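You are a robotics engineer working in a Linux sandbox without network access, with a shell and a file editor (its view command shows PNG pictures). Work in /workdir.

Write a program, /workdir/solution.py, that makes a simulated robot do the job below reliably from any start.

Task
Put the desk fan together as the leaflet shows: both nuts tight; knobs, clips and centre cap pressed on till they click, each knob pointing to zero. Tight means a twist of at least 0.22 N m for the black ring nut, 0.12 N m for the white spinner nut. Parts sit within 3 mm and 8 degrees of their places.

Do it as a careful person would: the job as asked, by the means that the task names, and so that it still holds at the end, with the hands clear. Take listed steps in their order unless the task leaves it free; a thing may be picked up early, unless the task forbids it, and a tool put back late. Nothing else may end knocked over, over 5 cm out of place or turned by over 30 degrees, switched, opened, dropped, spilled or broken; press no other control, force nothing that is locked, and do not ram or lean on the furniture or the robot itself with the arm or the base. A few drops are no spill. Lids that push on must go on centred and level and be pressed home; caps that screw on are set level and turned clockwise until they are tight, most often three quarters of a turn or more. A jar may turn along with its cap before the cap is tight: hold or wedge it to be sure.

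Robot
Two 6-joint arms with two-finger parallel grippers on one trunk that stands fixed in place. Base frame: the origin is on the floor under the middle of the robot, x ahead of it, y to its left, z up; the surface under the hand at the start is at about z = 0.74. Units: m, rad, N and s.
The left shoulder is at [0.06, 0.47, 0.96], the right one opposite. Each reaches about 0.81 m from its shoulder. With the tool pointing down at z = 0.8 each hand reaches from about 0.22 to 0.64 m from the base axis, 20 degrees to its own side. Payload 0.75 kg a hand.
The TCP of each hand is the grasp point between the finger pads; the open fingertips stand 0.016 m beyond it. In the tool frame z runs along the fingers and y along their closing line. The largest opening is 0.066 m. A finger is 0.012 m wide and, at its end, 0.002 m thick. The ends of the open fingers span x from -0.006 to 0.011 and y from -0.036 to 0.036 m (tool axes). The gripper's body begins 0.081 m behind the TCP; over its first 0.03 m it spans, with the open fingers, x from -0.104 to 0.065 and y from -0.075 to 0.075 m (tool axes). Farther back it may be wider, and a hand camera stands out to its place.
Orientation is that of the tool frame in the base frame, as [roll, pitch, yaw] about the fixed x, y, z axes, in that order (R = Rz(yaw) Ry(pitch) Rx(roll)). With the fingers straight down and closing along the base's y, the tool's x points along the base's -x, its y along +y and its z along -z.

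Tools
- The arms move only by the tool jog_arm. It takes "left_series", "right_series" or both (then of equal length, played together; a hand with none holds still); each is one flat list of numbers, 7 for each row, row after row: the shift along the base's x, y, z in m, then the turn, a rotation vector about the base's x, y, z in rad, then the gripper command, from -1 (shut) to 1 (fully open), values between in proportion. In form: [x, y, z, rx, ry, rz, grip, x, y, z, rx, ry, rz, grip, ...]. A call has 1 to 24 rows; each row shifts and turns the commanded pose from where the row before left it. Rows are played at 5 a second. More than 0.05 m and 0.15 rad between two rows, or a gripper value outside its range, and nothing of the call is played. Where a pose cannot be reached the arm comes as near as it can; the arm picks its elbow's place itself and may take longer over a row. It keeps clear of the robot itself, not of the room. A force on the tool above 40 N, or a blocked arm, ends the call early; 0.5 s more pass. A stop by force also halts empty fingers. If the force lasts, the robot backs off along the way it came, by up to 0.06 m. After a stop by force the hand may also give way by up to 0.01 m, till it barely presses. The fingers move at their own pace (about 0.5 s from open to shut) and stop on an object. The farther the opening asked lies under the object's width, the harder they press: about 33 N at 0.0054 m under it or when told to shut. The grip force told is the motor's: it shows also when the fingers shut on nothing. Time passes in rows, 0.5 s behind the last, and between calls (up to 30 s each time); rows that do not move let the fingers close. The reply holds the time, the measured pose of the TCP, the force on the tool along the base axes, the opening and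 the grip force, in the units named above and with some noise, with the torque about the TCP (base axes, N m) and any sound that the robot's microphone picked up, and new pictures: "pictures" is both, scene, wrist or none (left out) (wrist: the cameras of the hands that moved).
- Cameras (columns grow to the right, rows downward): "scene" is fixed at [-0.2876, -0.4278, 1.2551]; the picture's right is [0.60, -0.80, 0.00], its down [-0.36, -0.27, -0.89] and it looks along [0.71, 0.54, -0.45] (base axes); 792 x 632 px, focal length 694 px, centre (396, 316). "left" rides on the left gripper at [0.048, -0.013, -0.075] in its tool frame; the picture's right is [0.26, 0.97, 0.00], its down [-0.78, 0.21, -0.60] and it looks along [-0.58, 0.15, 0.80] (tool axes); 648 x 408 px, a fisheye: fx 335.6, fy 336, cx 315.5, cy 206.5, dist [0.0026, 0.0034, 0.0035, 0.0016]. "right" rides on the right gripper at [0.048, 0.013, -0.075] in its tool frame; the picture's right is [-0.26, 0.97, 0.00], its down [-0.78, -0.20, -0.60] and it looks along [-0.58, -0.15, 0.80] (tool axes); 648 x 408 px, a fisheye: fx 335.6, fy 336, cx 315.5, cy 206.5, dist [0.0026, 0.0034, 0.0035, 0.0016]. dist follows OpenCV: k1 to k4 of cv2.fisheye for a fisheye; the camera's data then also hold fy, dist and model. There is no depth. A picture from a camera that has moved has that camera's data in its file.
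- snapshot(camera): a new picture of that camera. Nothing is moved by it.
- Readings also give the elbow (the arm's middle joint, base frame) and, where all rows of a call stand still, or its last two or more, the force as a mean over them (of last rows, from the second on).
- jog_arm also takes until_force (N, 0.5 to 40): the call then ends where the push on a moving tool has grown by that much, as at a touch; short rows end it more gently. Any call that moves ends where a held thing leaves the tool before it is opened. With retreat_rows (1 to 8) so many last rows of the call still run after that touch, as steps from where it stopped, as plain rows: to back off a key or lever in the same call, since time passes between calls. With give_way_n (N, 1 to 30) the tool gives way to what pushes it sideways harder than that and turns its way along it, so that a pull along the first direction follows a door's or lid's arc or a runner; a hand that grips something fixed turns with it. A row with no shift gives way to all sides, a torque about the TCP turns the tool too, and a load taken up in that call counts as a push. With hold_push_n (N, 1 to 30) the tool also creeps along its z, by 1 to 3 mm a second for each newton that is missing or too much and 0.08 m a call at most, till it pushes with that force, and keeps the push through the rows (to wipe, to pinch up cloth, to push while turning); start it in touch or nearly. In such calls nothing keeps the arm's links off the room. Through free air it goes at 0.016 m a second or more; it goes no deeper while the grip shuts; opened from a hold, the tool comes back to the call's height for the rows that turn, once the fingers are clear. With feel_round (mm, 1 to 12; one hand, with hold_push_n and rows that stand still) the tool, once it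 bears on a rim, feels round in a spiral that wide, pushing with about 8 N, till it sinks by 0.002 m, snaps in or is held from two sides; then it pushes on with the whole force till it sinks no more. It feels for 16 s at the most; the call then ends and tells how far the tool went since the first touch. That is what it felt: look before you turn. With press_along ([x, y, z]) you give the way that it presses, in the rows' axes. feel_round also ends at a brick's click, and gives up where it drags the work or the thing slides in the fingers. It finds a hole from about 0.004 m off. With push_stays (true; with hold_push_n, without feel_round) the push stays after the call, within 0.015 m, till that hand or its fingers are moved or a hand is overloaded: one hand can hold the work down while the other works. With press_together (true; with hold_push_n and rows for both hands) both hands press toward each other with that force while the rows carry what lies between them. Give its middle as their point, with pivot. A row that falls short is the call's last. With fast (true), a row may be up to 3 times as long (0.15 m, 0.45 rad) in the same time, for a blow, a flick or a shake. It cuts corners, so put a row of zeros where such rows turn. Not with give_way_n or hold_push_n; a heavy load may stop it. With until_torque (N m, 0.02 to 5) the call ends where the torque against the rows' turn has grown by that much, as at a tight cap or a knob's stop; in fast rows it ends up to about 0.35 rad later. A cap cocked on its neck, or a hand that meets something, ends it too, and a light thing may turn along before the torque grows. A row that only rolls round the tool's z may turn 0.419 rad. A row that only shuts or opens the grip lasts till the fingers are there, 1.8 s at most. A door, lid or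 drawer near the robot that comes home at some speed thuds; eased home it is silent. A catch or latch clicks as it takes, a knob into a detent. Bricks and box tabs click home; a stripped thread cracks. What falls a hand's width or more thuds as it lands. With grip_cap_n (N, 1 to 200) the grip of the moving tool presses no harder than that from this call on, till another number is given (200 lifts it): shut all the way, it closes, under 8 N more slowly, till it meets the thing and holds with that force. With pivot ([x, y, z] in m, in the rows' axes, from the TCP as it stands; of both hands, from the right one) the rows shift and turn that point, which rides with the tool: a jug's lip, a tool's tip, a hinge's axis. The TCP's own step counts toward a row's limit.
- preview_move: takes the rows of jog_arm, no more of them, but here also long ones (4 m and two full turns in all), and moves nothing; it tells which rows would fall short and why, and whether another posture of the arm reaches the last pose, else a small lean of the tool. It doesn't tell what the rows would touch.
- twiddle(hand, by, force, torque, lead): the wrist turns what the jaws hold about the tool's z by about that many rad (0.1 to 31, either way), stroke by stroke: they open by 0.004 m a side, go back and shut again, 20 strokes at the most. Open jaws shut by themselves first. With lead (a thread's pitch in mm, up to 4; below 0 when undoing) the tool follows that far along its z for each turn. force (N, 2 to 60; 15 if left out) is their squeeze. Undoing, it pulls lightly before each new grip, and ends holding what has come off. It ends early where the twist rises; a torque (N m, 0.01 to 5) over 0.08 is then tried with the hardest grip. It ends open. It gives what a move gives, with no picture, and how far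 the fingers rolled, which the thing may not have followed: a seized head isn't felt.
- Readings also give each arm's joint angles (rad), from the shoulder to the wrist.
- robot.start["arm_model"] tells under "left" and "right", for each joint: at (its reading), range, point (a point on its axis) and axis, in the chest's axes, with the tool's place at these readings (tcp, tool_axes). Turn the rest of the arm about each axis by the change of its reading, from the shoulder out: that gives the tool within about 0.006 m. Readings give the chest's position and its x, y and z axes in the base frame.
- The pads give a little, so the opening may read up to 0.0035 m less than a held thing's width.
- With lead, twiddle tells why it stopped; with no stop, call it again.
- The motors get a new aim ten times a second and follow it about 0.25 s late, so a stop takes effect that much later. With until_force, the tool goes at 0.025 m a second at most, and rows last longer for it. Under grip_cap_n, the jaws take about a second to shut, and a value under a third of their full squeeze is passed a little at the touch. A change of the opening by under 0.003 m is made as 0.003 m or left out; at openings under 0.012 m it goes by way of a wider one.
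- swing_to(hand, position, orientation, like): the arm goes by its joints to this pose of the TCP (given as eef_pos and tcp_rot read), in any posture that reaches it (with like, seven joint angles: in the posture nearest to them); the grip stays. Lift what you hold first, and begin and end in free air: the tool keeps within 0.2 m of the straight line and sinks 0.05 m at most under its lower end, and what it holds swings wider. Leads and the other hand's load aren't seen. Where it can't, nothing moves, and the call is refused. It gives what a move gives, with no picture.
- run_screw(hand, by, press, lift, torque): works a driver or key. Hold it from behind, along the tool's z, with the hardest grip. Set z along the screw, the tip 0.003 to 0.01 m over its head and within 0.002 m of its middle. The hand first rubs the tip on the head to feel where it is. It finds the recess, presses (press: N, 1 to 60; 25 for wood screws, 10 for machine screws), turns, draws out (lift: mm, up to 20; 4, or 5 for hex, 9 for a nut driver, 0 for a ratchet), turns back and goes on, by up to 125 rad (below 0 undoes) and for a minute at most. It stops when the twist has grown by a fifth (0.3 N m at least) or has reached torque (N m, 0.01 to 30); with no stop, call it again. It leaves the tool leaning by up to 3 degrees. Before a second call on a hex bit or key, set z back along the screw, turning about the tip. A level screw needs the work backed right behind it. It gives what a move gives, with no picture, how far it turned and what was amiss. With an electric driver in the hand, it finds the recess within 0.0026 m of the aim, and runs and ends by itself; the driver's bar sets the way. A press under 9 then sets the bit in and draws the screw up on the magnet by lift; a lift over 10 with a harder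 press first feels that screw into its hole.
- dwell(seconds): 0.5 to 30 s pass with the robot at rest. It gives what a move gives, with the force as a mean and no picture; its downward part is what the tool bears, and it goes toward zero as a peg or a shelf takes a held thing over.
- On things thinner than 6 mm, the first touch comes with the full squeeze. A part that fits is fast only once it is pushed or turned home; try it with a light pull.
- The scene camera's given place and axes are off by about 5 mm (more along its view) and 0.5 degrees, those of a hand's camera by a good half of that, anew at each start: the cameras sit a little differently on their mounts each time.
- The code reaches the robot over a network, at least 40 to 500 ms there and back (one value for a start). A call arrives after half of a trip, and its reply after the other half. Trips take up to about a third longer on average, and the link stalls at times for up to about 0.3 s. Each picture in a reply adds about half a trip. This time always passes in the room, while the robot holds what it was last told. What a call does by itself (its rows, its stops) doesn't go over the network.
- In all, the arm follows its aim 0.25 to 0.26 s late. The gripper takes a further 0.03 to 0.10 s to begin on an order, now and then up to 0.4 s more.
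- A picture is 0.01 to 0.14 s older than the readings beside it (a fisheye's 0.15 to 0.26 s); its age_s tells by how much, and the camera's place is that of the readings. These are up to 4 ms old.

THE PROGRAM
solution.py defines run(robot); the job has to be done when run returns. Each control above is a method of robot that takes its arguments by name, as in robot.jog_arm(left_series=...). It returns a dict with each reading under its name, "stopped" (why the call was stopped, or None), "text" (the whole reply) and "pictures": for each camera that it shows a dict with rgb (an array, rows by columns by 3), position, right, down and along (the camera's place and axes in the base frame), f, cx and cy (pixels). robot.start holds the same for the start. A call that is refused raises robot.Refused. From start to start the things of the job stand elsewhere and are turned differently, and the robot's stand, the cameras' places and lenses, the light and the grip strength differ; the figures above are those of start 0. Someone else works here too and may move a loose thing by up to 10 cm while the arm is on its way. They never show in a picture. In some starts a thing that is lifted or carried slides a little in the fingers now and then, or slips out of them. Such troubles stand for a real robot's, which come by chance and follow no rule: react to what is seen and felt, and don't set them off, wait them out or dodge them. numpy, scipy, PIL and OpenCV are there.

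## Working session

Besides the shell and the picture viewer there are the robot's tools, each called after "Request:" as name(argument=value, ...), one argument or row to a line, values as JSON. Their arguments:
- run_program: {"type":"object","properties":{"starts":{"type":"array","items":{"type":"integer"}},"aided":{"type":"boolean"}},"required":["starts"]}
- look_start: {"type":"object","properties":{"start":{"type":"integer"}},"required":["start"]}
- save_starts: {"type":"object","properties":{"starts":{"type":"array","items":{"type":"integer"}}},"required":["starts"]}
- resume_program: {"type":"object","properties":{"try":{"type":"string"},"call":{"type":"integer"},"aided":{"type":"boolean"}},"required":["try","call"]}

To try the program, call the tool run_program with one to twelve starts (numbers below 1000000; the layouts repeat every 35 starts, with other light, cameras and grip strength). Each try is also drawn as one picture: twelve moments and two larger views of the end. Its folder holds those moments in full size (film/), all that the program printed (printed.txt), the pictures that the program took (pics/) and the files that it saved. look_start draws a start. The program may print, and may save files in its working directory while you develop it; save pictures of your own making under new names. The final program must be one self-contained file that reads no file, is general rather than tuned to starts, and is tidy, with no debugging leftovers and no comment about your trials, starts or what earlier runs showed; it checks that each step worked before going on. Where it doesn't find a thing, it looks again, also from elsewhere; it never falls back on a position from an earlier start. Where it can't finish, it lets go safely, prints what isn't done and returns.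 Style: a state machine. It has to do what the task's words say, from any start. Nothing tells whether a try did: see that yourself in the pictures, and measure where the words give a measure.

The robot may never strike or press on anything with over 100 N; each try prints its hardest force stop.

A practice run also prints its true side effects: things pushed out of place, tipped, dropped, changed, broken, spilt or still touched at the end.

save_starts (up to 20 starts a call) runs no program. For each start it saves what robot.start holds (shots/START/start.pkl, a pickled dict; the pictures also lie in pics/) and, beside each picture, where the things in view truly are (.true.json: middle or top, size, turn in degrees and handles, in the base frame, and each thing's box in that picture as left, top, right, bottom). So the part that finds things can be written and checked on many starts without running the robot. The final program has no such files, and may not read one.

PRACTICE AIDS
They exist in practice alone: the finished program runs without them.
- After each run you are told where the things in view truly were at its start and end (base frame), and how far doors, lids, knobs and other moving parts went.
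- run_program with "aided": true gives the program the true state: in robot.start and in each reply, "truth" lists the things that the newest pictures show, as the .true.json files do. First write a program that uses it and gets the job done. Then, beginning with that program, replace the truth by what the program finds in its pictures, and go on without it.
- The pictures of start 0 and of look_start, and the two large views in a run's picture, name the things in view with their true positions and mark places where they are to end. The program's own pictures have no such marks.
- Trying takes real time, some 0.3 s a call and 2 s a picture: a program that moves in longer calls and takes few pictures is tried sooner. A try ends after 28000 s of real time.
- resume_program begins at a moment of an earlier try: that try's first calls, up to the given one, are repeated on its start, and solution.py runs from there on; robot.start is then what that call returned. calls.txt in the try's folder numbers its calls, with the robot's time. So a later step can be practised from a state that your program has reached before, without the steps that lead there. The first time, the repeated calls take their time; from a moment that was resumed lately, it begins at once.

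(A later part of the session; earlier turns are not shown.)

```bash
cd /workdir; cat src/f_arm.py src/i_skills.py
```

```text
from e_parts import *  # BUILD-DROP

# ----------------------------------------------------------------------------------------------
# One arm: its linkage, what its readings miss, and moves that allow for the joints' friction.
# Joints: waist, shoulder, elbow, forearm roll, wrist pitch, wrist twist.
# ----------------------------------------------------------------------------------------------

UPPER_ARM, ELBOW_STEP, FOREARM, HAND_LENGTH = 0.3, 0.05955, 0.3, 0.2
ELBOW_REACH, ELBOW_LEAD = math.hypot(UPPER_ARM, ELBOW_STEP), math.atan2(ELBOW_STEP, UPPER_ARM)
JOINT_RANGE = np.array([(-2.6, -1.2, ELBOW_LEAD + 0.29, -2.0, 0.22, -2.95), (2.6, 1.2, 2.75, 2.0, 2.1, 2.95)])
DOWN = np.diag([-1.0, 1.0, -1.0])
WRIST_DROOP = 0.007
USUAL_ERRORS = np.r_[np.zeros(8), 4 * MM]
JOINT_STIFFNESS = np.array([57.0, 240.0, 220.0, 30.0, 37.0, 10.0])
SHOULDER, TWIST = np.eye(6)[[1, 5]]


class Setback(Exception):
    """A step did not go as planned."""


class Lost(Setback):
    """What is known of the table no longer fits what is seen."""


def turns_about(axis, angles):
    first, second = (axis + 1) % 3, (axis + 2) % 3
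    result = np.zeros(np.shape(angles) + (3, 3))
    result[..., axis, axis] = 1
    result[..., first, first] = result[..., second, second] = np.cos(angles)
    result[..., second, first], result[..., first, second] = np.sin(angles), -np.sin(angles)
    return result


def linkage(shoulder, joints):
    """The tool's poses and the elbow's places for joint angles."""
    q = np.moveaxis(np.asarray(joints, float), -1, 0)
    upper = turns_about(2, q[0]) @ turns_about(1, q[1])
    lower = upper @ turns_about(1, q[2])
    elbow = shoulder + upper @ np.array([ELBOW_STEP, 0, UPPER_ARM])
    tool = np.zeros(q[0].shape + (4, 4))
    tool[..., :3, :3] = lower @ turns_about(2, q[3]) @ turns_about(1, q[4]) @ turns_about(2, q[5])
    tool[..., :3, 3] = elbow + lower[..., 2] * FOREARM + tool[..., :3, 2] * HAND_LENGTH
    tool[..., 3, 3] = 1
    return tool, elbow


def joint_angles(shoulder, tool):
    """The joint angles for the tool's poses; the elbow comes out straight beyond the reach."""
    x, y, z = np.moveaxis(tool[..., :3, 3] - tool[..., :3, 2] * HAND_LENGTH - shoulder, -1, 0)
    square = x ** 2 + y ** 2 + z ** 2
    bend = np.arccos(np.clip((square - ELBOW_REACH ** 2 - FOREARM ** 2) / (2 * ELBOW_REACH * FOREARM), -1, 1))
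    waist = np.arctan2(y, x)
    slope = np.arctan2(np.hypot(x, y), z) - np.arctan2(FOREARM * np.sin(bend), ELBOW_REACH + FOREARM * np.cos(bend))
    wrist = np.swapaxes(turns_about(2, waist) @ turns_about(1, slope + bend), -1, -2) @ tool[..., :3, :3]
    return np.stack([waist, slope - ELBOW_LEAD, bend + ELBOW_LEAD, np.arctan2(wrist[..., 1, 2], wrist[..., 0, 2]),
                     np.arccos(np.clip(wrist[..., 2, 2], -1, 1)), np.arctan2(wrist[..., 2, 1], -wrist[..., 2, 0])], -1)


def wrist_droop(joints):
    """How far the hand's weight turns the wrist beyond its readings."""
    slope, roll, pitch = joints[..., 1] + joints[..., 2], joints[..., 3], joints[..., 4]
    droop = np.zeros(np.shape(joints))
    droop[..., 3] = -np.sin(slope) * np.sin(pitch) * np.sin(roll)
    droop[..., 4] = np.sin(slope) * np.cos(pitch) * np.cos(roll) + np.cos(slope) * np.sin(pitch)
    return droop * WRIST_DROOP


def friction_lag(joints):
    """How far each joint's command stands from it after a move toward lesser and greater angles."""
    forearm = FOREARM * math.sin(joints[1] + joints[2])
    reach = ELBOW_REACH * math.sin(joints[1] + ELBOW_LEAD) + forearm
    sag = np.array([0, -39 * reach, -34 * forearm, 0, 0, 0])
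    band = np.array([2, max(35 * reach - 2.5, 4), 7, 3, 3.2, 2.4])
    return (sag - band) * 1e-3, (sag + band) * 1e-3


def hand_turn(yaw, lean):
    """Fingers down, the camera looking toward the yaw, and the tips swung that way by the lean."""
    return turns_about(2, yaw) @ turns_about(1, -np.asarray(lean)) @ DOWN


def straight(first, last, count):
    step = difference(last, first)
    return np.array([nudged(first, step * (k + 1) / count) for k in range(count)])


class Link:
    """The robot, with its latest readings and a count of the clicks that it has heard."""

    def __init__(self, robot):
        self.robot, self.latest = robot, robot.start
        self.clicks = 0

    def call(self, control, **arguments):
        try:
            reply = getattr(self.robot, control)(**arguments)
        except self.robot.Refused as refusal:
            raise Setback(f"{control} was refused: {refusal}")
        if "left_eef_pos" in reply:
            self.latest = reply
        self.clicks += sum(line.startswith("heard") and ("snap" in line or "click" in line) for line in reply["text"].splitlines())
        return reply


class Arm:
    def __init__(self, link, name):
        self.link, self.name = link, name
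        self.side = 1 if name == "left" else -1
        start = link.robot.start
        self.shoulder = np.array(start["arm_model"][name]["point"][1]) + np.round(start["chest position"], 3)
        self.errors = USUAL_ERRORS
        self.mount = inverse(self.read_pose()) @ View(start["pictures"][name]).pose
        self.aim = joint_angles(self.shoulder, pose(self.reading("eef_pos") + 7 * MM * UP, DOWN))
        self.opening = FULL_GAP

    def reading(self, name):
        return np.array(self.link.latest[f"{self.name}_{name}"], float)

    def read_pose(self):
        return pose(self.reading("eef_pos"), Rotation.from_euler("xyz", self.reading("tcp_rot")).as_matrix())

    @property
    def joints(self):
        return joint_angles(self.shoulder, self.read_pose())

    @property
    def neutral(self):
        """The command with which the hand stays where it is and presses on nothing."""
        return self.joints + np.mean(friction_lag(self.joints), 0)

    @property
    def gap(self):
        return float(self.reading("finger_gap"))

    @property
    def grip_command(self):
        return float(np.clip(2 * self.opening / FULL_GAP - 1, -1, 1))

    @property
    def tool(self):
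        return self.tool_at(self.joints)

    def tool_at(self, joints, errors=None):
        """Where the tool truly is at these readings."""
        errors = self.errors if errors is None else errors
        return linkage(self.shoulder + errors[6:], joints + errors[:6] + wrist_droop(joints))[0]

    def joints_for(self, tool):
        joints = joint_angles(self.shoulder + self.errors[6:], tool)
        joints = joints - self.errors[:6] - wrist_droop(joints)
        joints[..., 5] = wrap(joints[..., 5])
        return joints

    def slack(self, joints):
        """How far the joints are from their nearest limit."""
        return np.minimum(joints - JOINT_RANGE[0], JOINT_RANGE[1] - joints).min(-1)

    def rows_to(self, aims, pace):
        """Rows that take the command through these joint angles, at most `pace` metres each."""
        rows, here = [], self.aim
        for aim in aims:
            for count in range(1, 200):
                tools = linkage(self.shoulder, np.linspace(here, aim, count + 1))[0]
                steps = np.array([difference(b, a) for a, b in zip(tools, tools[1:])])
                if norm(steps[:, :3], axis=1).max() <= pace and norm(steps[:, 3:], axis=1).max() <= 0.145:
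                    break
            rows += [[*map(float, step), self.grip_command] for step in steps]
            here = aim
        return rows

    def send(self, rows, **options):
        """Play rows.  A stop that was not asked for is a setback."""
        reply = self.link.call("jog_arm", **{f"{self.name}_series": np.ravel(rows).tolist()}, **options)
        if reply["stopped"]:
            self.aim = self.neutral
            if not {"until_torque", "feel_round"} & set(options):
                raise Setback(reply["stopped"])
        return reply

    def play(self, aims, pace=0.04, rest=0, look=False, **options):
        """Send the command through joint angles, then rest for so many rows.  The elbow is kept bent."""
        aims = np.array(aims)
        aims[:, 2] = np.maximum(aims[:, 2], JOINT_RANGE[0, 2] - 0.05)
        rows = self.rows_to(list(aims) + [aims[-1]] * rest, pace)
        batches = np.array_split(rows, math.ceil(len(rows) / 24))
        for number, batch in enumerate(batches, 1):
            pictures = {"pictures": "wrist"} if look and number == len(batches) else {}
            reply = self.send(batch, **pictures, **options)
            if reply["stopped"]:
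                return reply
        self.aim = aims[-1]
        return reply

    def lead(self, path):
        """Commands that bring the joints along a path although friction holds each one back, and
        the way that each joint goes last."""
        aims, here, ahead, ways = [], self.joints, self.aim - self.joints, np.zeros(6)
        for joints in path:
            moving = np.abs(joints - here) > 1.2e-3
            ways = np.where(moving, np.sign(joints - here), ways)
            if not aims:
                aims.append(here + np.choose(ways.astype(int) + 1, np.insert(friction_lag(here), 1, ahead, 0)))
            here = np.where(moving, joints, here)
            aims.append(here + np.choose(ways.astype(int) + 1, np.insert(friction_lag(here), 1, ahead, 0)))
        return aims, ways

    def follow(self, path, free=True, **options):
        """Go along a path of joint angles.  Where the hand comes to rest in free air, that tells
        where its command truly stands."""
        aims, ways = self.lead(path)
        reply = self.play(aims, **options)
        if free and options.get("rest"):
            low, high = friction_lag(self.joints)
            ahead = self.aim - self.joints
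            self.aim += 0.5 * (np.choose(ways.astype(int) + 1, [low, np.clip(ahead, low, high), high]) - ahead)
        return reply

    def line(self, first, last):
        """Joint angles along a straight move of the tool."""
        step = difference(last, first)
        count = math.ceil(max(norm(step[:3]) / 0.03, norm(step[3:]) / 0.13, 1))
        return list(self.joints_for(straight(first, last, count)))

    def move(self, target, **options):
        return self.follow(self.line(self.tool, target), **options)

    def rates(self, joints, held):
        """How a frame that rides with the tool moves with each joint."""
        here = self.tool_at(joints) @ held
        return np.array([difference(tool @ held, here) for tool in self.tool_at(joints + 1e-6 * np.eye(6))]).T / 1e-6

    def settle(self, target, held=np.eye(4), tolerance=0.5 * MM, height=1.2 * MM, lever=0.02):
        """Bring a frame that rides with the tool onto the target.  The wrist does the fine part,
        which leaves the friction of the big joints undisturbed."""
        for _ in range(7):
            miss = difference(target, self.tool @ held)
            if norm(miss[:2]) > 3.5 * MM or abs(miss[2]) > height or norm(miss[3:]) > 1.5 * DEG:
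                self.move(target @ inverse(held), rest=1, pace=0.012)
            elif math.hypot(*miss[:2], miss[5] * lever) > tolerance:
                step = np.linalg.solve(self.rates(self.joints, held)[[0, 1, 5], 3:], miss[[0, 1, 5]])
                self.follow([self.joints + np.r_[0, 0, 0, step]], rest=1)
            else:
                break

    def relax(self, **options):
        """Take the command back to where the hand is, so that it presses on nothing."""
        return self.play([self.neutral], pace=0.01, **options)

    def bear(self, held, force, rest=2):
        """Push straight down with the held frame, with this force beyond the shoulder's friction."""
        joints = self.joints
        load = self.rates(joints, held)[2] * -force / JOINT_STIFFNESS
        return self.play([np.where(SHOULDER, joints + friction_lag(joints)[1], self.neutral) + load], pace=0.005, rest=rest)

    def feel(self, held, push=4, width=3):
        """Feel round for the hole.  The command creeps meanwhile; the load tells where to."""
        reply = self.play([self.aim], rest=1, hold_push_n=push, feel_round=width, press_along=[0, 0, -1])
        if not reply["stopped"]:
            load = self.rates(self.joints, held)[:3].T @ -self.reading("contact_force") / JOINT_STIFFNESS
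            self.aim = self.neutral + load
        return reply

    def roll(self, angle, rest=1, **options):
        """Turn the last joint alone."""
        count = math.ceil(abs(angle) / 0.4)
        step = linkage(self.shoulder, self.aim)[0][:3, 2] * angle / max(count, 1)
        rows = [[0, 0, 0, *step, self.grip_command]] * count + [[0] * 6 + [self.grip_command]] * rest
        reply = self.send(rows, **options)
        if not reply["stopped"]:
            self.aim = self.aim + TWIST * angle
        return reply

    def grip(self, opening, rest=2, **options):
        self.opening = opening
        return self.play([self.aim], rest=rest, **options)

    def view(self, reply):
        view = View(reply["pictures"][self.name])
        view.arm, view.joints, view.gap = self, self.joints, self.gap
        return self.locate(view)

    def locate(self, view):
        view.pose = self.tool_at(view.joints) @ self.mount
        mask_fingers(view, self.mount, view.gap)
        return view

    def look(self):
        return self.view(self.link.call("snapshot", camera=self.name))
from h_room import *  # BUILD-DROP

# ----------------------------------------------------------------------------------------------
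# Looking and moving: what the steps of the job are made of.
# ----------------------------------------------------------------------------------------------

# Poses from which a hand surveys its half of the table: x, y, and yaw and lean in degrees.
SWEEP = ((0.27, 0.42, 0, 0), (0.39, 0.43, 0, 0), (0.51, 0.42, 0, 5), (0.49, 0.16, -15, 5), (0.38, 0.14, -15, 0), (0.27, 0.13, -15, 0))
# Ways in which a part may have slid or swung between the pads: shifts and turns in the tool's frame.
SLIPS = np.array([(4, 0, 0, 0, 0, 0), (-4, 0, 0, 0, 0, 0), (0, 0, 4, 0, 0, 0), (0, 0, -3, 0, 0, 0),
                  (0, 0, 0, 0, 8, 0), (0, 0, 0, 0, -8, 0)]) * np.repeat([MM, DEG], 3)
RIM_SLIPS = np.r_[SLIPS, [(0, 0, 0, sag * DEG, 0, swing * DEG) for sag in (-10, -7, -4, 0, 4, 7, 10) for swing in (-4, 0, 4)]]
FAN_SHIFT, FAN_TWIST = np.array([3, 3, 2]) * MM, np.array([0.01, 0.01, 0.03])


def levelled(where):
    return level_at(*where[:2, 3], yaw_of(where))


class Worker:
    """The arms, what is known of the room, the plan in hand, and the pose of the part in the tool's
    frame while it is held."""

    def __init__(self, robot):
        self.link = Link(robot)
        self.arms = [Arm(self.link, name) for name in ("left", "right")]
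        self.arm, self.gauge = self.arms[0], Gauge(self.arms)
        self.room = self.plan = self.held = None

    @property
    def kind(self):
        return self.plan.thing.kind

    @property
    def fan(self):
        return self.room.fan

    @property
    def grips(self):
        """Whether the fingers are shut on something as wide as the part."""
        return self.arm.opening == 0 and -3.8 * MM < self.arm.gap - self.kind.width < 2.5 * MM

    def use(self, arm):
        """Let this arm work, once the other has withdrawn."""
        if arm is not self.arm:
            self.park()
            self.arm = arm

    def park(self):
        self.travel(pose((0.28, 0.42 * self.arm.side, 1.02), DOWN))

    def travel(self, target, **options):
        load = None if self.held is None else self.plan.thing
        path = self.room.route(self.arm, target, load, self.held) if self.room else [self.arm.joints_for(target)]
        return self.arm.follow(path, **options)

    def look_from(self, target):
        return self.arm.view(self.travel(target, rest=2, look=True))

    def rise(self, height):
        """Go straight up, as far as the arm reaches, and look."""
        while height > 5 * MM and self.arm.joints_for(raised(self.arm.tool, height))[2] < JOINT_RANGE[0, 2]:
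            height -= 3 * MM
        return self.arm.view(self.arm.move(raised(self.arm.tool, height), pace=0.02, rest=2, look=True))

    def open(self, opening):
        self.held = None
        self.arm.grip(opening, grip_cap_n=200)

    def sweep(self, swing):
        """Pictures of the whole table, with the hands turned aside by the swing."""
        views = []
        for arm in self.arms:
            self.use(arm)
            arm.opening = FULL_GAP
            own = [self.look_from(pose((x, y * arm.side, 1.0), hand_turn((yaw + swing) * arm.side * DEG, lean * DEG)))
                   for x, y, yaw, lean in SWEEP]
            if not self.gauge.sightings:
                arm.mount = max((fit_mount(view, arm.mount, view.gap) for view in own[2:]), key=lambda found: found[1])[0]
            views += map(arm.locate, own)
        return views

    def circle(self, point, distance, count):
        """Pictures of the point from several sides, with both hands."""
        views = []
        for arm in sorted(self.arms, key=lambda arm: arm is not self.arm):
            tools = self.room.vantages(arm, point, distance)
            for tool in tools[::1 + (len(tools) - 1) // count] if tools else ():
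                self.use(arm)
                views.append(self.look_from(tool))
        return views

    def calibrate(self, views):
        """Find the stand and the guards, and from them the arms' errors.  More pictures are added."""
        marks = find_landmarks(views, Board(views))
        if not marks or marks[0].kind is not STAND:
            raise Lost("the stand is not in sight")
        self.gauge.add(marks, views, (20 if self.gauge.sure else 45) * MM)
        parts, things = (self.fan.parts, self.room.things) if self.room else ([], [])
        self.room = Room(self.arms, Board(views), Fan(marks[0].pose, parts), marks[1:] + things)
        closer = self.circle(apply(self.fan.pose, 60 * MM * UP), 0.27, len(VANTAGES))
        self.gauge.add(marks, closer, 20 * MM)
        if not self.gauge.sure:
            raise Lost("too few pictures show the stand")
        views[:] = [view.arm.locate(view) for view in views + closer]
        self.room = Room(self.arms, Board(views), Fan(marks[0].pose, parts), marks[1:])
        self.note("gauge", [sum(s[0] is a for s in self.gauge.sightings) for a in self.arms], *[a.errors[:6] / DEG for a in self.arms])  # DEBUG

    def find_fan(self, view, blockers=(), reach=0.0, doubt=1.0):
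        """Correct the fan's pose from this picture.  With a reach it is sought far round if need be."""
        fan = self.fan
        fit = sight(view, fan.body, [fan.pose], doubt * FAN_SHIFT, doubt * FAN_TWIST, reach, blockers)
        if reach and fit.support < 0.4:
            steps = np.arange(-0.1, 0.11, 0.04)
            guesses = [pose((x, y, 0)) @ levelled(fan.pose) @ round_about(yaw) for x in steps for y in steps for yaw in (-20, 0, 20)]
            wide = sight(view, fan.body, guesses, (20 * MM, 20 * MM, 2 * MM), (0.01, 0.01, 0.2), 25 * MM, blockers, tries=6)
            fit = wide if wide.support > fit.support + 0.1 else fit
        self.seen("fan", view, fan.body, fit, fan.pose, blockers)  # DEBUG
        if fit.support > 0.33:
            fan.pose = fit.pose
        elif reach:
            raise Lost("the fan does not show where it should stand")

    def recognise(self, views, reach):
        """Find the planned part again near its place, and move the grasp along with it.  Tells whether
        the plan still suits the way it lies."""
        thing, kind, blockers = self.plan.thing, self.kind, self.room.blockers(self.plan.thing)
        where = end_for_end(views, kind, examine(views, kind, thing.middle[:2], self.room.board, reach, blockers).pose)
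        fit = pin_down(views[-1], kind, [where], (3 * MM, 3 * MM, 2 * MM), (1 * DEG, 1 * DEG, 5 * DEG), 5 * MM * kind.small, blockers)
        self.seen("loose", views[-1], kind.body, fit, thing.pose, blockers)  # DEBUG
        if fit.support < 0.45:
            self.rejected.append(thing)
            raise Lost(f"the {kind.name} is not where it was")
        before, old = thing.middle, thing.pose
        thing.pose = min((fit.pose @ round_about(yaw) for yaw in range(0, 360, kind.period or 2)),
                         key=lambda turned: norm(difference(turned, old)[3:]))
        step = difference(thing.pose, old)
        self.plan.grasp = pose(thing.middle, rot_z(step[5])) @ pose(-before) @ self.plan.grasp
        if kind is STAND:
            self.fan.pose = thing.pose
        return norm(step[:3]) < 12 * MM and norm(step[3:]) < 8 * DEG

    def find_held(self, view, shift, twist, blockers=()):
        """Correct the pose of the part in the hand from this picture, also if it has slid."""
        if not self.grips:
            raise Setback(f"the {self.kind.name} has slipped out")
        tool, body = self.arm.tool, self.kind.body
        guesses = [tool @ self.held @ round_about(yaw) for yaw in ((0, -3, 3, -6, 6) if self.kind in GUARDS else (0,))]
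        fit = sight(view, body, guesses, shift, twist, 0.0, blockers)
        if fit.support < 0.65:
            pads = placed(TIP_X, 0, TIP_Z - 4)
            slid = [tool @ nudged(pads, step) @ inverse(pads) @ self.held for step in (RIM_SLIPS if self.kind is WHITE_GUARD else SLIPS)]
            other = sight(view, body, slid, 2 * MM, 0.06, 0.0, blockers)
            fit = other if other.support > fit.support + 0.1 else fit
        self.seen("held", view, body, fit, guesses[0], blockers)  # DEBUG
        if fit.support < (0.4 if self.kind in GUARDS else 0.25):
            raise Setback(f"the {self.kind.name} does not show between the fingers")
        self.held = inverse(tool) @ fit.pose

    def at_height(self, height):
        """The pose of the part over its seat with its underside so high above the stand's."""
        return self.fan.pose @ raised(self.plan.seat, height - self.plan.seat[2, 3])

    def height_of(self, where):
        return (inverse(self.fan.pose) @ where)[2, 3]

    def off_seat(self, where):
        """The step from the part's seat to this pose, in the stand's frame."""
        return difference(inverse(self.fan.pose) @ where, self.plan.seat)

    def find_both(self, view, reach=0.0):
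        """Correct the poses of the held part and of the fan below it.  The teal guard hides too much
        of the fan to tell anything new about it."""
        self.find_held(view, 1.2 * MM, 0.02, [(NECK_AND_SHAFT, self.fan.pose)])
        hiding = [(self.kind.body, self.arm.tool @ self.held)]
        if self.kind is TEAL_GUARD:
            self.find_fan(view, hiding, doubt=0.1)
        else:
            self.find_fan(view, hiding, reach)

    def find_on_fan(self, view, heights, shift, twist):
        """The fit of the part that has been let go over its seat, at about one of these heights."""
        self.find_fan(view, [(self.kind.body, self.at_height(heights[0]))])
        blockers = [(self.fan.body, self.fan.pose)]
        fit = sight(view, self.kind.body, list(map(self.at_height, heights)), shift, twist, 0.0, blockers)
        self.seen("on fan", view, self.kind.body, fit, self.at_height(SEATS[self.kind].end), blockers)  # DEBUG
        return fit

    def lower(self, height):
        """Take the held part straight down to this height on the fan, and tell how far above it stays."""
        arm = self.arm
        drop = self.height_of(arm.tool @ self.held) - height
        arm.move(pose(-drop * self.fan.pose[:3, 2]) @ arm.tool, free=False, pace=0.004, rest=1)
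        return self.height_of(arm.tool @ self.held) - height
```

```bash
cd /workdir; cat src/h_room.py
```

```text
from g_finding import *  # BUILD-DROP

# ----------------------------------------------------------------------------------------------
# The fan as it grows, and the choice of grasps and ways that keep clear of everything.
# ----------------------------------------------------------------------------------------------

ORDER = (SPEED_KNOB, TIMER_KNOB, WHITE_GUARD, RING_NUT, SPACER, PROPELLER, SPINNER_NUT, TEAL_GUARD,
         CLIP, CLIP, CLIP, CLIP, CAP)


class Seat:
    """Where a part goes.  Heights of its underside above the stand's, in millimetres: at the top of
    what it must pass, at the mouth of its fit, where it rests unforced, and where it ends."""

    def __init__(self, top, mouth, rest, end, places=((0, 0),)):
        self.top, self.mouth, self.rest, self.end = np.array([top, mouth, rest, end]) * MM
        self.places = [placed(x, y, end) for x, y in places]


SEATS = {
    SPEED_KNOB: Seat(30.5, 30.5, 22.5, 21.5, [(-KNOB_X, KNOB_Y)]),
    TIMER_KNOB: Seat(30.5, 30.5, 22.5, 21.5, [(KNOB_X, KNOB_Y)]),
    WHITE_GUARD: Seat(144, 93.1, 87.8, 87.8),
    RING_NUT: Seat(144, 106.4, 98.7, 93.5),
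    SPACER: Seat(144, 144, 105.5, 105.5),
    PROPELLER: Seat(144, 144, 114, 114),
    SPINNER_NUT: Seat(144, 144, 141.5, 134.5),
    TEAL_GUARD: Seat(149, 136.8, 124.3, 124.3),
    CLIP: Seat(136.8, 136.8, 130.5, 129, [TAB_RADIUS * along(angle * DEG)[:2] for angle in TAB_ANGLES]),
    CAP: Seat(167.8, 167.8, 159.5, 157.5),
}
BLADE_DISC = Solid(62, (4, 16), shows="")
PINS = Body(WHITE_GUARD.body.solids[3::2])
NECK_AND_SHAFT = Body(STAND.body.solids[4:6])


class Fan:
    """The stand and the parts on it, whose poses are given in the stand's frame."""

    def __init__(self, where, parts=()):
        self.pose, self.parts = where, list(parts)

    @property
    def due(self):
        return ORDER[len(self.parts)]

    def has(self, kind):
        return any(part.kind is kind for part in self.parts)

    def free_seats(self, kind):
        return [seat for seat in SEATS[kind].places
                if all(norm(seat[:3, 3] - part.pose[:3, 3]) > 3 * MM for part in self.parts if part.kind is kind)]

    def at_turn_of(self, kind):
        """The fan as it will be when this kind of part is put on."""
        fan = Fan(self.pose, self.parts)
        for earlier in ORDER[len(self.parts):ORDER.index(kind)]:
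            fan.parts.append(Thing(earlier, fan.free_seats(earlier)[0]))
        return fan

    @property
    def body(self):
        """What shows of it from above."""
        shown = {part.kind: part.kind.body for part in self.parts}
        shown[PROPELLER] = Body([PROPELLER.body.solids[0], BLADE_DISC])
        body, hidden = STAND.body, ()
        if self.has(WHITE_GUARD):
            body, hidden = NECK_AND_SHAFT, KNOBS
        if self.has(TEAL_GUARD):
            body, hidden, shown[WHITE_GUARD] = Body([]), (*KNOBS, *NUTS, SPACER, PROPELLER), PINS
        return sum((shown[part.kind].moved(part.pose) for part in self.parts if part.kind not in hidden), body)

    @property
    def pieces(self):
        """The stand and the large parts on it, in the base frame."""
        return [Thing(STAND, self.pose)] + [Thing(part.kind, self.pose @ part.pose) for part in self.parts if not part.kind.small]

    @property
    def skin(self):
        skins = [apply(part.pose, BLADE_DISC.skin(8 * MM)) if part.kind is PROPELLER else part.skin for part in self.parts]
        return apply(self.pose, np.concatenate([STAND.skin, *skins]))

    def goals(self, kind):
        """The poses in which the part may be put on."""
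        step = kind.period if kind in KNOBS + GUARDS else 10
        return np.array([self.pose @ seat @ round_about(yaw) for seat in self.free_seats(kind) for yaw in range(0, 360, step)])


def corners(*spans):
    return np.stack(np.meshgrid(*spans), -1).reshape(-1, 3) * MM


FINGERS = [Hull(finger_points(hull, 1, 0) * MM) for hull in FINGER_HULLS]
HAND_CORNERS = corners((-104, 65), (-75, 75), (-81, -135))
HAND_POINTS = np.r_[corners(np.linspace(-104, 65, 9), np.linspace(-75, 75, 7), (-81, -108, -135)),
                    corners((-25, 0, 25), np.linspace(-45, 45, 5), (0, -30, -55))]
HAND = [Hull(HAND_CORNERS), Hull(corners((-50, 50), (-50, 50), (-135, -250)))]
FIRST_TWIST, LAST_TWIST = -2.6, 2.5
LEANS = np.array([0, 10, 20, 30, 40, 48, -10, -20, -30]) * DEG
VANTAGES = ((0, -1.5, 0), (0, -0.9, 0.1), (0, -0.5, 0.45), (0, 0, 0.2), (0.06, 0, 0.55), (0, 0.5, 0.45), (0, 0.9, 0.1), (0, 1.5, 0))
FOOT = STAND.body.solids[0].skin(6 * MM)


def clearance(tool, gap, points):
    """The room that the hand has among these points and over the board, beyond what its big parts need."""
    local = apply(inverse(tool), points)
    beside = np.c_[local[:, 0], np.abs(local[:, 1]) - gap / 2, local[:, 2]]
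    return min(FINGERS[0].distance(beside), FINGERS[1].distance(beside) - 2 * MM,
               *(hull.distance(local) - 5 * MM for hull in HAND), apply(tool, HAND_CORNERS)[:, 2].min() - BOARD_Z - 10 * MM)


def crowding(room, least):
    """The cost of having so little room."""
    return math.inf if room < least else max(0.0, 1 - (room - least) / (5 * MM)) ** 2


def strain(arm, tools):
    """The cost of the arm's postures for these poses of the tool."""
    joints = arm.joints_for(tools)
    slack = arm.slack(joints)
    cost = 2 * np.maximum(0.3 - slack, 0) + 0.1 * joints[..., 3] ** 2 + 0.01 * joints[..., 5] ** 2
    return np.where(slack > 0.02, cost, np.inf)


def as_held(kind, held):
    """A part's pose in the tool's frame once the pads have centred it and set it square."""
    if kind is WHITE_GUARD:
        return held
    axis = held[:3, 2]
    rotation = turn_between(axis, unit(axis * [1, 0, 1])) @ held[:3, :3]
    return pose(apply(held, UP * kind.hold_z) * [1, 0, 1] - rotation[:, 2] * kind.hold_z, rotation)


def tip_heights(tools, gaps, board):
    """How high the lowest corner of the fingertips stands over the ground at these openings."""
    tips = corners((TIP_X - 4.8, TIP_X + 4.8), np.outer([-1, 1], gaps).ravel() / 2 / MM, TIP_Z)
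    ends = tips @ np.swapaxes(tools[..., :3, :3], -1, -2) + tools[..., None, :3, 3]
    return (ends[..., 2] - board.ground(ends)).min(-1), ends[..., 2].min(-1)


def grasps(thing, board, leans):
    """Poses of the tool that pinch the part with the closing line level, and their costs."""
    kind, axis, tipped = thing.kind, thing.pose[:3, 2], tilt_of(thing.pose) > 50 * DEG
    if kind is WHITE_GUARD:
        rims = [thing.pose @ round_about(side + aside) for side in range(0, 360, 90) for aside in (-15, 0, 15)]
        spots = [(apply(rim, (74.2 * MM, 0, kind.hold_z)), heading(rim[:3, 1] * sense), 0.4 * (number % 3 != 1))
                 for number, rim in enumerate(rims) for sense in (1, -1)]
    else:
        centre = thing.middle if tipped else apply(thing.pose, UP * kind.hold_z)
        spots = [(centre, (0 if thing.upright else heading(axis)) + yaw * DEG, 0.0) for yaw in range(0, 360, 10)]
    pad = pose((0 if kind in NUTS else -TIP_X * MM, 0, kind.hold_z - kind.tips_z - TIP_Z * MM))
    centres, yaws, costs = (np.repeat(column, len(leans), 0) for column in zip(*spots))
    leans = np.tile(leans, len(spots))
    tools = np.tile(np.eye(4), (len(leans), 1, 1))
    tools[:, :3, :3], tools[:, :3, 3] = hand_turn(yaws, leans), centres
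    tools = tools @ pad
    heights, lowest = tip_heights(tools, [kind.width, kind.opening + 4 * MM], board)
    lifts = np.maximum(1.5 * MM - heights, 0)
    tools[:, 2, 3] += lifts
    skews = np.abs(tools[:, :3, 1] @ axis)
    usable = (skews < (0.1 if tipped else 0.35)) & (lowest + lifts < thing.skin[:, 2].max() - 2.5 * MM)
    return tools[usable], (costs + np.maximum(0.8 * leans, -1.3 * leans) + 2 * skews + lifts / (8 * MM))[usable]


def looking_at(arm, point, distance, yaw, lean):
    """The pose of the tool at which the hand's camera has the point in clear view."""
    rotation = hand_turn(yaw, lean)
    return pose(point - rotation @ (unit((-0.35, 0.14 * arm.side, 0.92)) * distance + arm.mount[:3, 3]), rotation)


class Plan:
    """Which arm takes a part with which pose of the tool, and where part and tool end: down on the
    board, or on the fan.  In that case the seat is the goal in the stand's frame."""

    def __init__(self, thing, arm, grasp, goal, end, cost):
        self.thing, self.arm, self.grasp, self.goal, self.end = thing, arm, grasp, goal, end
        self.cost, self.onward, self.seat = cost, math.inf, None

    @property
    def mounts(self):
        return self.seat is not None


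def trouble(things):
    """The cost of moving these parts aside."""
    return sum(1 if thing.kind.small else 4 for thing in things)


def cheapest(plans):
    return min(filter(None, plans), key=lambda plan: plan.cost, default=None)


class Room:
    """What is known of the table: the board, the fan and the loose parts."""

    def __init__(self, arms, board, fan, things):
        self.arms, self.board, self.fan, self.things = arms, board, fan, things
        self.near = None
        front = max([BOARD_HALF[0] + 0.035] + [board.local(thing.middle)[0] + 0.03 for thing in things])
        across, up = np.meshgrid(np.arange(-0.36, 0.37, 0.012), np.arange(0.0, 0.27, 0.012))
        self.leaflet = apply(board.pose, np.stack([front + 0.5 * up, across, up + TABLE_Z - BOARD_Z], -1).reshape(-1, 3))

    def obstacles(self, without=None, near=None):
        skins = [thing.skin for thing in self.things if thing is not without]
        if without is None or without.kind is not STAND:
            skins.append(self.fan.skin)
        points = np.concatenate([self.leaflet, *skins])
        return points if near is None else points[norm(points[:, :2] - near[:2], axis=1) < 0.28]

    def blockers(self, thing):
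        """The large things that may hide some of this one."""
        return [(other.kind.body, other.pose) for other in self.things + self.fan.pieces
                if not other.kind.small and other.kind is not thing.kind and norm(other.middle - thing.middle) < 0.2]

    def without(self, *things):
        room = copy.copy(self)
        room.things = [thing for thing in self.things if thing not in things]
        return room

    def at_turn_of(self, kind, stand):
        """The room as it will be when such a part is put on, with the stand at that pose."""
        room = self.without(*(thing for thing in self.things if ORDER.index(thing.kind) < ORDER.index(kind)))
        room.fan, room.near = self.fan.at_turn_of(kind), None
        room.fan.pose = stand
        return room

    def pick_cost(self, thing, tool, around):
        kind, own = thing.kind, thing.skin
        cost = crowding(min(clearance(raised(tool, h), kind.opening, around) for h in (0, kind.hover)), 2.5 * MM)
        if kind is PROPELLER:
            blades = own[norm(kind.skin[:, :2], axis=1) > 16 * MM]
            return cost + 0.5 * crowding(min(clearance(tool, gap, blades) for gap in (kind.width, kind.opening)), 0.5 * MM)
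        return cost + (math.inf if clearance(tool, kind.opening, own) < 0.5 * MM else 0)

    def reach_costs(self, arm, thing, tools):
        """The costs of the arm's postures at these grasps, and of departing from the plan in hand."""
        costs = strain(arm, tools) + strain(arm, raised(tools, thing.kind.hover))
        if self.near:
            costs += [0.4 * (arm is not self.near.arm or norm(difference(tool, self.near.grasp)) > 0.1) for tool in tools]
        return costs

    def picks(self, thing):
        """The poses of the tool with which an arm could take the part."""
        tools, around = grasps(thing, self.board, LEANS)[0], self.obstacles(thing, thing.middle)
        reached = np.min([self.reach_costs(arm, thing, tools) for arm in self.arms], 0) < math.inf
        return (tool for tool in tools[reached] if self.pick_cost(thing, tool, around) < math.inf)

    def can_pick(self, thing):
        return next(self.picks(thing), None) is not None

    def goal_costs(self, arm, kind, ends, goals, mounts):
        """The costs of these poses of the tool at the goals, as far as posture and sight go."""
        seat = SEATS[kind]
        rise = seat.top - seat.end + 12 * MM if mounts else 30 * MM
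        costs = strain(arm, ends) + strain(arm, raised(ends, rise))
        if not mounts:
            sunk = np.maximum(-tip_heights(ends, [kind.release], self.board)[0], 0)
            return costs + np.where(sunk < 3 * MM, sunk / (3 * MM), np.inf), rise
        joints = arm.joints_for(ends)
        costs += np.where(joints[..., 2] > 0.6, 6 * np.maximum(0.9 - joints[..., 2], 0), np.inf)
        if kind in NUTS:
            costs += np.abs(joints[..., 5] - FIRST_TWIST)
        elif kind in (*KNOBS, CLIP):
            inward = self.fan.pose[:2, 3] - goals[:, :2, 3]
            facing = -(ends[..., :2, 0] * inward).sum(-1) / norm(inward, axis=-1) / norm(ends[..., :2, 0], axis=-1)
            costs += 0.3 * (1 - facing) + np.where(facing > -0.3, 0, 0.8 if kind is CLIP else np.inf)
        return costs, rise

    def best_plan(self, thing, goals, mounts, holder=None):
        """The cheapest way to take the part to one of the goals.  The holder is an arm that has it already."""
        kind, best = thing.kind, None
        around, there = self.obstacles(thing, thing.middle), self.obstacles(thing, goals[0, :3, 3])
        leans = LEANS[:1] if mounts and kind in NUTS else LEANS
        tools, own_costs = (holder.tool[None], np.zeros(1)) if holder else grasps(thing, self.board, leans)
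        if not len(tools):
            return None
        helds = [inverse(tool) @ thing.pose for tool in tools]
        ends = goals[None] @ np.array([inverse(held if holder else as_held(kind, held)) for held in helds])[:, None]
        picks, places = {}, {}
        for arm in [holder] if holder else self.arms:
            at_goals, rise = self.goal_costs(arm, kind, ends, goals, mounts)
            costs = (own_costs + (0 if holder else self.reach_costs(arm, thing, tools)))[:, None] + at_goals
            for i, j in zip(*np.unravel_index(np.argsort(costs, axis=None), costs.shape)):
                if costs[i, j] >= (best.cost if best else math.inf):
                    break
                if i not in picks:
                    picks[i] = 0 if holder else self.pick_cost(thing, tools[i], around)
                if picks[i] < math.inf:
                    key = np.round(ends[i, j] * 1000).astype(int).tobytes()
                    if key not in places:
                        room = min(clearance(raised(ends[i, j], h), kind.release, there) for h in (0, rise / 2, rise))
                        places[key] = crowding(room, (-1 if holder else 1) * MM if mounts else 4 * MM)
                    cost = costs[i, j] + picks[i] + places[key]
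                    if cost < (best.cost if best else math.inf):
                        best = Plan(thing, arm, tools[i], goals[j], ends[i, j], cost)
        return best

    def mounting(self, thing, holder=None, seat=None):
        """A plan that takes the part straight onto the fan, to this seat or to any that is free.
        A nut has to sit on the wrist's axis."""
        if holder and thing.kind in NUTS:
            held = inverse(holder.tool) @ thing.pose
            fit = norm(held[:2, 3]) < 3 * MM and angle_between(held[:3, 2], -UP) < 7 * DEG
        else:
            fit = holder or tilt_of(thing.pose) < (5 if thing.kind in NUTS else 15) * DEG
        goals = self.fan.goals(thing.kind) if seat is None else (self.fan.pose @ seat)[None]
        plan = self.best_plan(thing, goals, True, holder) if fit else None
        if plan:
            plan.seat = inverse(self.fan.pose) @ plan.goal
        return plan

    def free_spots(self, thing, way, spare):
        """Places on or just before the board with room for the part and the hand, the handiest first.
        They lie off the stand's way and the spare points."""
        radius = thing.kind.radius
        spots = MAP[::12, ::12].reshape(-1, 2)
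        before = thing.kind.small & (np.abs(self.board.local(spots)[:, 0] + BOARD_HALF[0] + radius + 24 * MM) < 12 * MM)
        spots = spots[before | (self.board.inset(spots) > min(radius, 30 * MM) + 18 * MM)]
        spots = spots[norm(spots - way[-1][:2, 3], axis=1) > 0.125 + radius]
        taken = np.concatenate([self.obstacles(thing)[::3], *(apply(where, FOOT[::3]) for where in way), *spare])[:, :2]
        room = np.array([norm(taken - spot, axis=1).min() for spot in spots]) - radius
        reach = np.min([norm(spots - arm.shoulder[:2], axis=1) for arm in self.arms], 0)
        costs = norm(spots - thing.middle[:2], axis=1) + np.abs(reach - 0.45) + 5 * np.maximum(0.07 - room, 0)
        return [spots[k] for k in np.argsort(costs + (self.board.inset(spots) < 0)) if room[k] > 20 * MM]

    def ferrying(self, thing, spare=(), holder=None):
        """A plan that sets the part down where it can be taken onto the fan, or else between the arms.
        One that is tipped is turned as far toward upright as the wrist allows, and topples the rest."""
        if not holder and not self.can_pick(thing):
            return None
        kind, tilt = thing.kind, tilt_of(thing.pose)
        way = [self.fan.pose] + [where for leg in self.stand_legs() for where in leg]
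        later = self.at_turn_of(kind, way[-1]).without(thing)
        nearest = min((arm.shoulder - thing.middle for arm in self.arms), key=norm)
        aligned = rot_z(-heading(thing.pose[:3, 2] if tilt < 150 * DEG else nearest)) @ thing.pose[:3, :3]
        spots, yaws = self.free_spots(thing, way, spare), range(0, 360, 30)
        if not spots and not kind.small and not holder:
            return self.making_room(thing, way, spare)

        def plan_to(spot, rotation, yaws):
            goals = np.array([lying(kind, spot, rot_z(yaw * DEG) @ rotation, self.board.ground(spot)) for yaw in yaws])
            return self.best_plan(thing, goals, False, holder)

        for swing in dict.fromkeys(np.clip((tilt, tilt - 25 * DEG, 0), 0, 65 * DEG)):
            rotation, plans = rot_y(-swing) @ aligned, []
            for spot in spots[:120:3] + spots[120::2]:
                plan = plan_to(spot, rotation, yaws)
                if plan is None:
                    continue
                costs = {yaw: then.cost for yaw in (yaws if kind in KNOBS else [0])
                         if (then := later.mounting(Thing(kind, level_at(*spot, yaw * DEG + yaw_of(rotation)))))}
                handy = [yaw for yaw in costs if costs[yaw] < min(costs.values()) + 0.4]
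                if handy and (onward := plan_to(spot, rotation, handy) if kind in KNOBS else plan):
                    plan, onward.onward = onward, min(costs.values())
                if plan.onward < 2.2:
                    return plan
                plans.append(plan)
                if kind in KNOBS and len(plans) > 8:
                    break
            plans = [plan for plan in plans if holder or not thing.upright or norm(plan.goal[:2, 3] - thing.middle[:2]) > 30 * MM]
            if plans:
                return min(plans, key=lambda plan: plan.cost + min(2 * plan.onward, 20)
                           + 10 * max(norm(plan.goal[:3, 3] - arm.shoulder) for arm in self.arms))
        return None

    def making_room(self, thing, way, spare):
        """A plan that takes a small part off a place where this large one could then lie."""
        small = [other for other in self.things if other.kind.small]
        options = [(spot, [other for other in small if norm(other.skin[:, :2] - spot, axis=1).min() < thing.kind.radius + 22 * MM])
                   for spot in self.without(*small).free_spots(thing, way, spare)]
        spot, crowd = min(options, key=lambda option: len(option[1]), default=(None, []))
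        return next(filter(None, (self.ferrying(other, (*spare, thing.kind.skin + [*spot, 0])) for other in crowd)), None)

    def freeing(self, thing):
        """A plan that takes away a neighbour which keeps the hand from this part."""
        if self.can_pick(thing):
            return None
        others = [other for other in self.things if other is not thing and norm(other.middle - thing.middle) < 0.3]
        options = [(tool, [other for other in others if self.pick_cost(thing, tool, other.skin) == math.inf])
                   for tool in self.without(*others).picks(thing)]
        options.sort(key=lambda option: trouble(option[1]))
        for tool, hindering in options[:6]:
            hand = apply(tool, HAND_POINTS)
            spare = hand[hand[:, 2] < BOARD_Z + 55 * MM], thing.skin
            if plan := next(filter(None, (self.ferrying(other, spare) for other in hindering)), None):
                return plan
        return None

    def stand_legs(self):
        """How the stand is slid and then turned to where both arms can work on it, with its knobs
        toward the robot: for each leg, the poses along it."""
        def reach(spot):
            return min(norm(spot - arm.shoulder[:2]) for arm in self.arms)

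        def facing(spot):
            def farthest_clip(turned):
                return max(reach(apply(level_at(*spot, turned), seat[:3, 3])[:2]) for seat in SEATS[CLIP].places)

            best = min(np.arange(-110, -69, 5) * DEG, key=farthest_clip)
            good = abs(wrap(yaw + 90 * DEG)) < 30 * DEG and farthest_clip(yaw) < max(farthest_clip(best) + 9 * MM, 0.555)
            return yaw if good else best

        if self.fan.has(WHITE_GUARD):
            return []
        here, yaw = self.fan.pose[:2, 3], yaw_of(self.fan.pose)
        x = 0.355 + np.clip(0.07 - self.board.inset((0.355, 0)), 0, 0.055)
        if -0.022 < here[0] - x < 0.012 and abs(here[1]) < 0.045 and reach(here) < 0.572:
            routes = [[here]]
        else:
            spots = sorted(((x, y) for y in (0, -0.015, 0.015, -0.035, 0.035)), key=lambda spot: reach(spot) > 0.562)[:3]
            routes = [[*corner, spot] for spot in spots if reach(spot) < 0.568
                      for corner in ([], [(spot[0], here[1])], [(here[0], spot[1])])]
        ways = []
        for route in routes:
            stops = [level_at(*spot, yaw) for spot in (here, *route)] + [level_at(*route[-1], facing(route[-1]))]
            steps = [norm(difference(b, a) / [1, 1, 1, 10, 10, 10]) for a, b in zip(stops, stops[1:])]
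            ways.append([straight(a, b, math.ceil(step / 0.022)) for a, b, step in zip(stops, stops[1:], steps) if step > 8 * MM])
        return min(ways, key=lambda legs: trouble(self.in_the_way(legs)) + 0.8 * len(legs))

    def in_the_way(self, legs):
        """The parts that the stand's foot would meet along these legs."""
        def meets(thing, where):
            return (np.abs(apply(inverse(where), thing.skin)[:, :2] / MM - (0, -22)) < (72, 82)).all(1).any()

        return [thing for thing in self.things if any(meets(thing, where) for leg in legs for where in leg)]

    def shoving(self, leg):
        """A plan that moves the stand along the leg, held by its motor."""
        stand, plans = Thing(STAND, level_at(*self.fan.pose[:2, 3], yaw_of(self.fan.pose))), []
        around = self.obstacles(stand)
        tools, own_costs = grasps(stand, self.board, LEANS[:6])
        paths = np.array([stand.pose, *leg])[None] @ inverse(stand.pose) @ tools[:, None]
        for arm in self.arms:
            jumps = np.abs(np.diff(arm.joints_for(paths), axis=1)).max((1, 2))
            costs = (own_costs + self.reach_costs(arm, stand, tools) + strain(arm, paths).max(1)
                     + strain(arm, raised(paths[:, -1], STAND.hover)) + np.where(jumps < 0.8, 0, np.inf))
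            for i in np.argsort(costs)[:min(40, np.isfinite(costs).sum())]:
                cost = costs[i] + self.pick_cost(stand, tools[i], around)
                plans.append(Plan(stand, arm, tools[i], leg, paths[i, -1], cost))
        return cheapest(plan for plan in plans if plan.cost < math.inf)

    def next_plan(self):
        """What to move next: the stand to its place, a part out of the way, or the next part onto the fan."""
        legs = self.stand_legs()
        for thing in self.in_the_way(legs):
            if plan := self.ferrying(thing) or self.freeing(thing):
                return plan
        if legs:
            return self.shoving(legs[0])
        kind = self.fan.due
        for thing in self.things if kind is WHITE_GUARD else ():
            if not self.at_turn_of(thing.kind, self.fan.pose).can_pick(thing) and (plan := self.ferrying(thing)):
                return plan
        things = [thing for thing in self.things if thing.kind is kind]
        direct = cheapest(map(self.mounting, things))
        if direct and direct.cost < 2.5:
            return direct
        ferry = cheapest(map(self.ferrying, [direct.thing] if direct else things))
        if direct:
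            return ferry if ferry and ferry.onward < direct.cost - 1 else direct
        return ferry or next(filter(None, map(self.freeing, things)), None)

    def vantages(self, arm, point, distance):
        """Poses of the tool in free air from which the arm sees the point."""
        points, ahead = self.obstacles(), heading(point - arm.shoulder)
        tools = [looking_at(arm, point, distance + farther, ahead + aside, lean) for farther, aside, lean in VANTAGES]
        return [tool for tool in tools if arm.slack(arm.joints_for(tool)) > 0 and clearance(tool, FULL_GAP, points) > 14 * MM]

    def route(self, arm, target, load=None, held=None):
        """Joint angles that take the tool to the target at the lowest height that is clear."""
        def aloft(tool, height):
            tool = raised(tool, max(0.0, height - tool[2, 3]))
            for _ in range(60):
                if arm.joints_for(tool)[2] > JOINT_RANGE[0, 2]:
                    break
                tool = pose(3 * MM * unit((arm.shoulder - tool[:3, 3]) * [1, 1, 0])) @ tool
            return tool

        def clear(tool):
            carried = load and (load.kind.hull.distance(apply(inverse(tool @ held), points)) < 15 * MM
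                                or apply(tool @ held, load.kind.skin)[:, 2].min() < BOARD_Z + 15 * MM)
            return not carried and tool[2, 3] > BOARD_Z + 35 * MM and clearance(tool, max(arm.opening, arm.gap), points) > 12 * MM

        here, points = arm.tool, self.obstacles(load)
        for height in (0.0, 0.83, 0.87, 0.91, 0.95, 0.98, 1.01):
            first, last = aloft(here, height), aloft(target, height)
            start, end = arm.joints_for(first), arm.joints_for(last)
            count = 2 + int(norm(first[:3, 3] - last[:3, 3]) / 0.015 + np.abs(end - start).max() / 0.15)
            if all(map(clear, arm.tool_at(np.linspace(start, end, count)))):
                break
        return arm.line(here, first) + [start, end, end] + arm.line(last, target)
```

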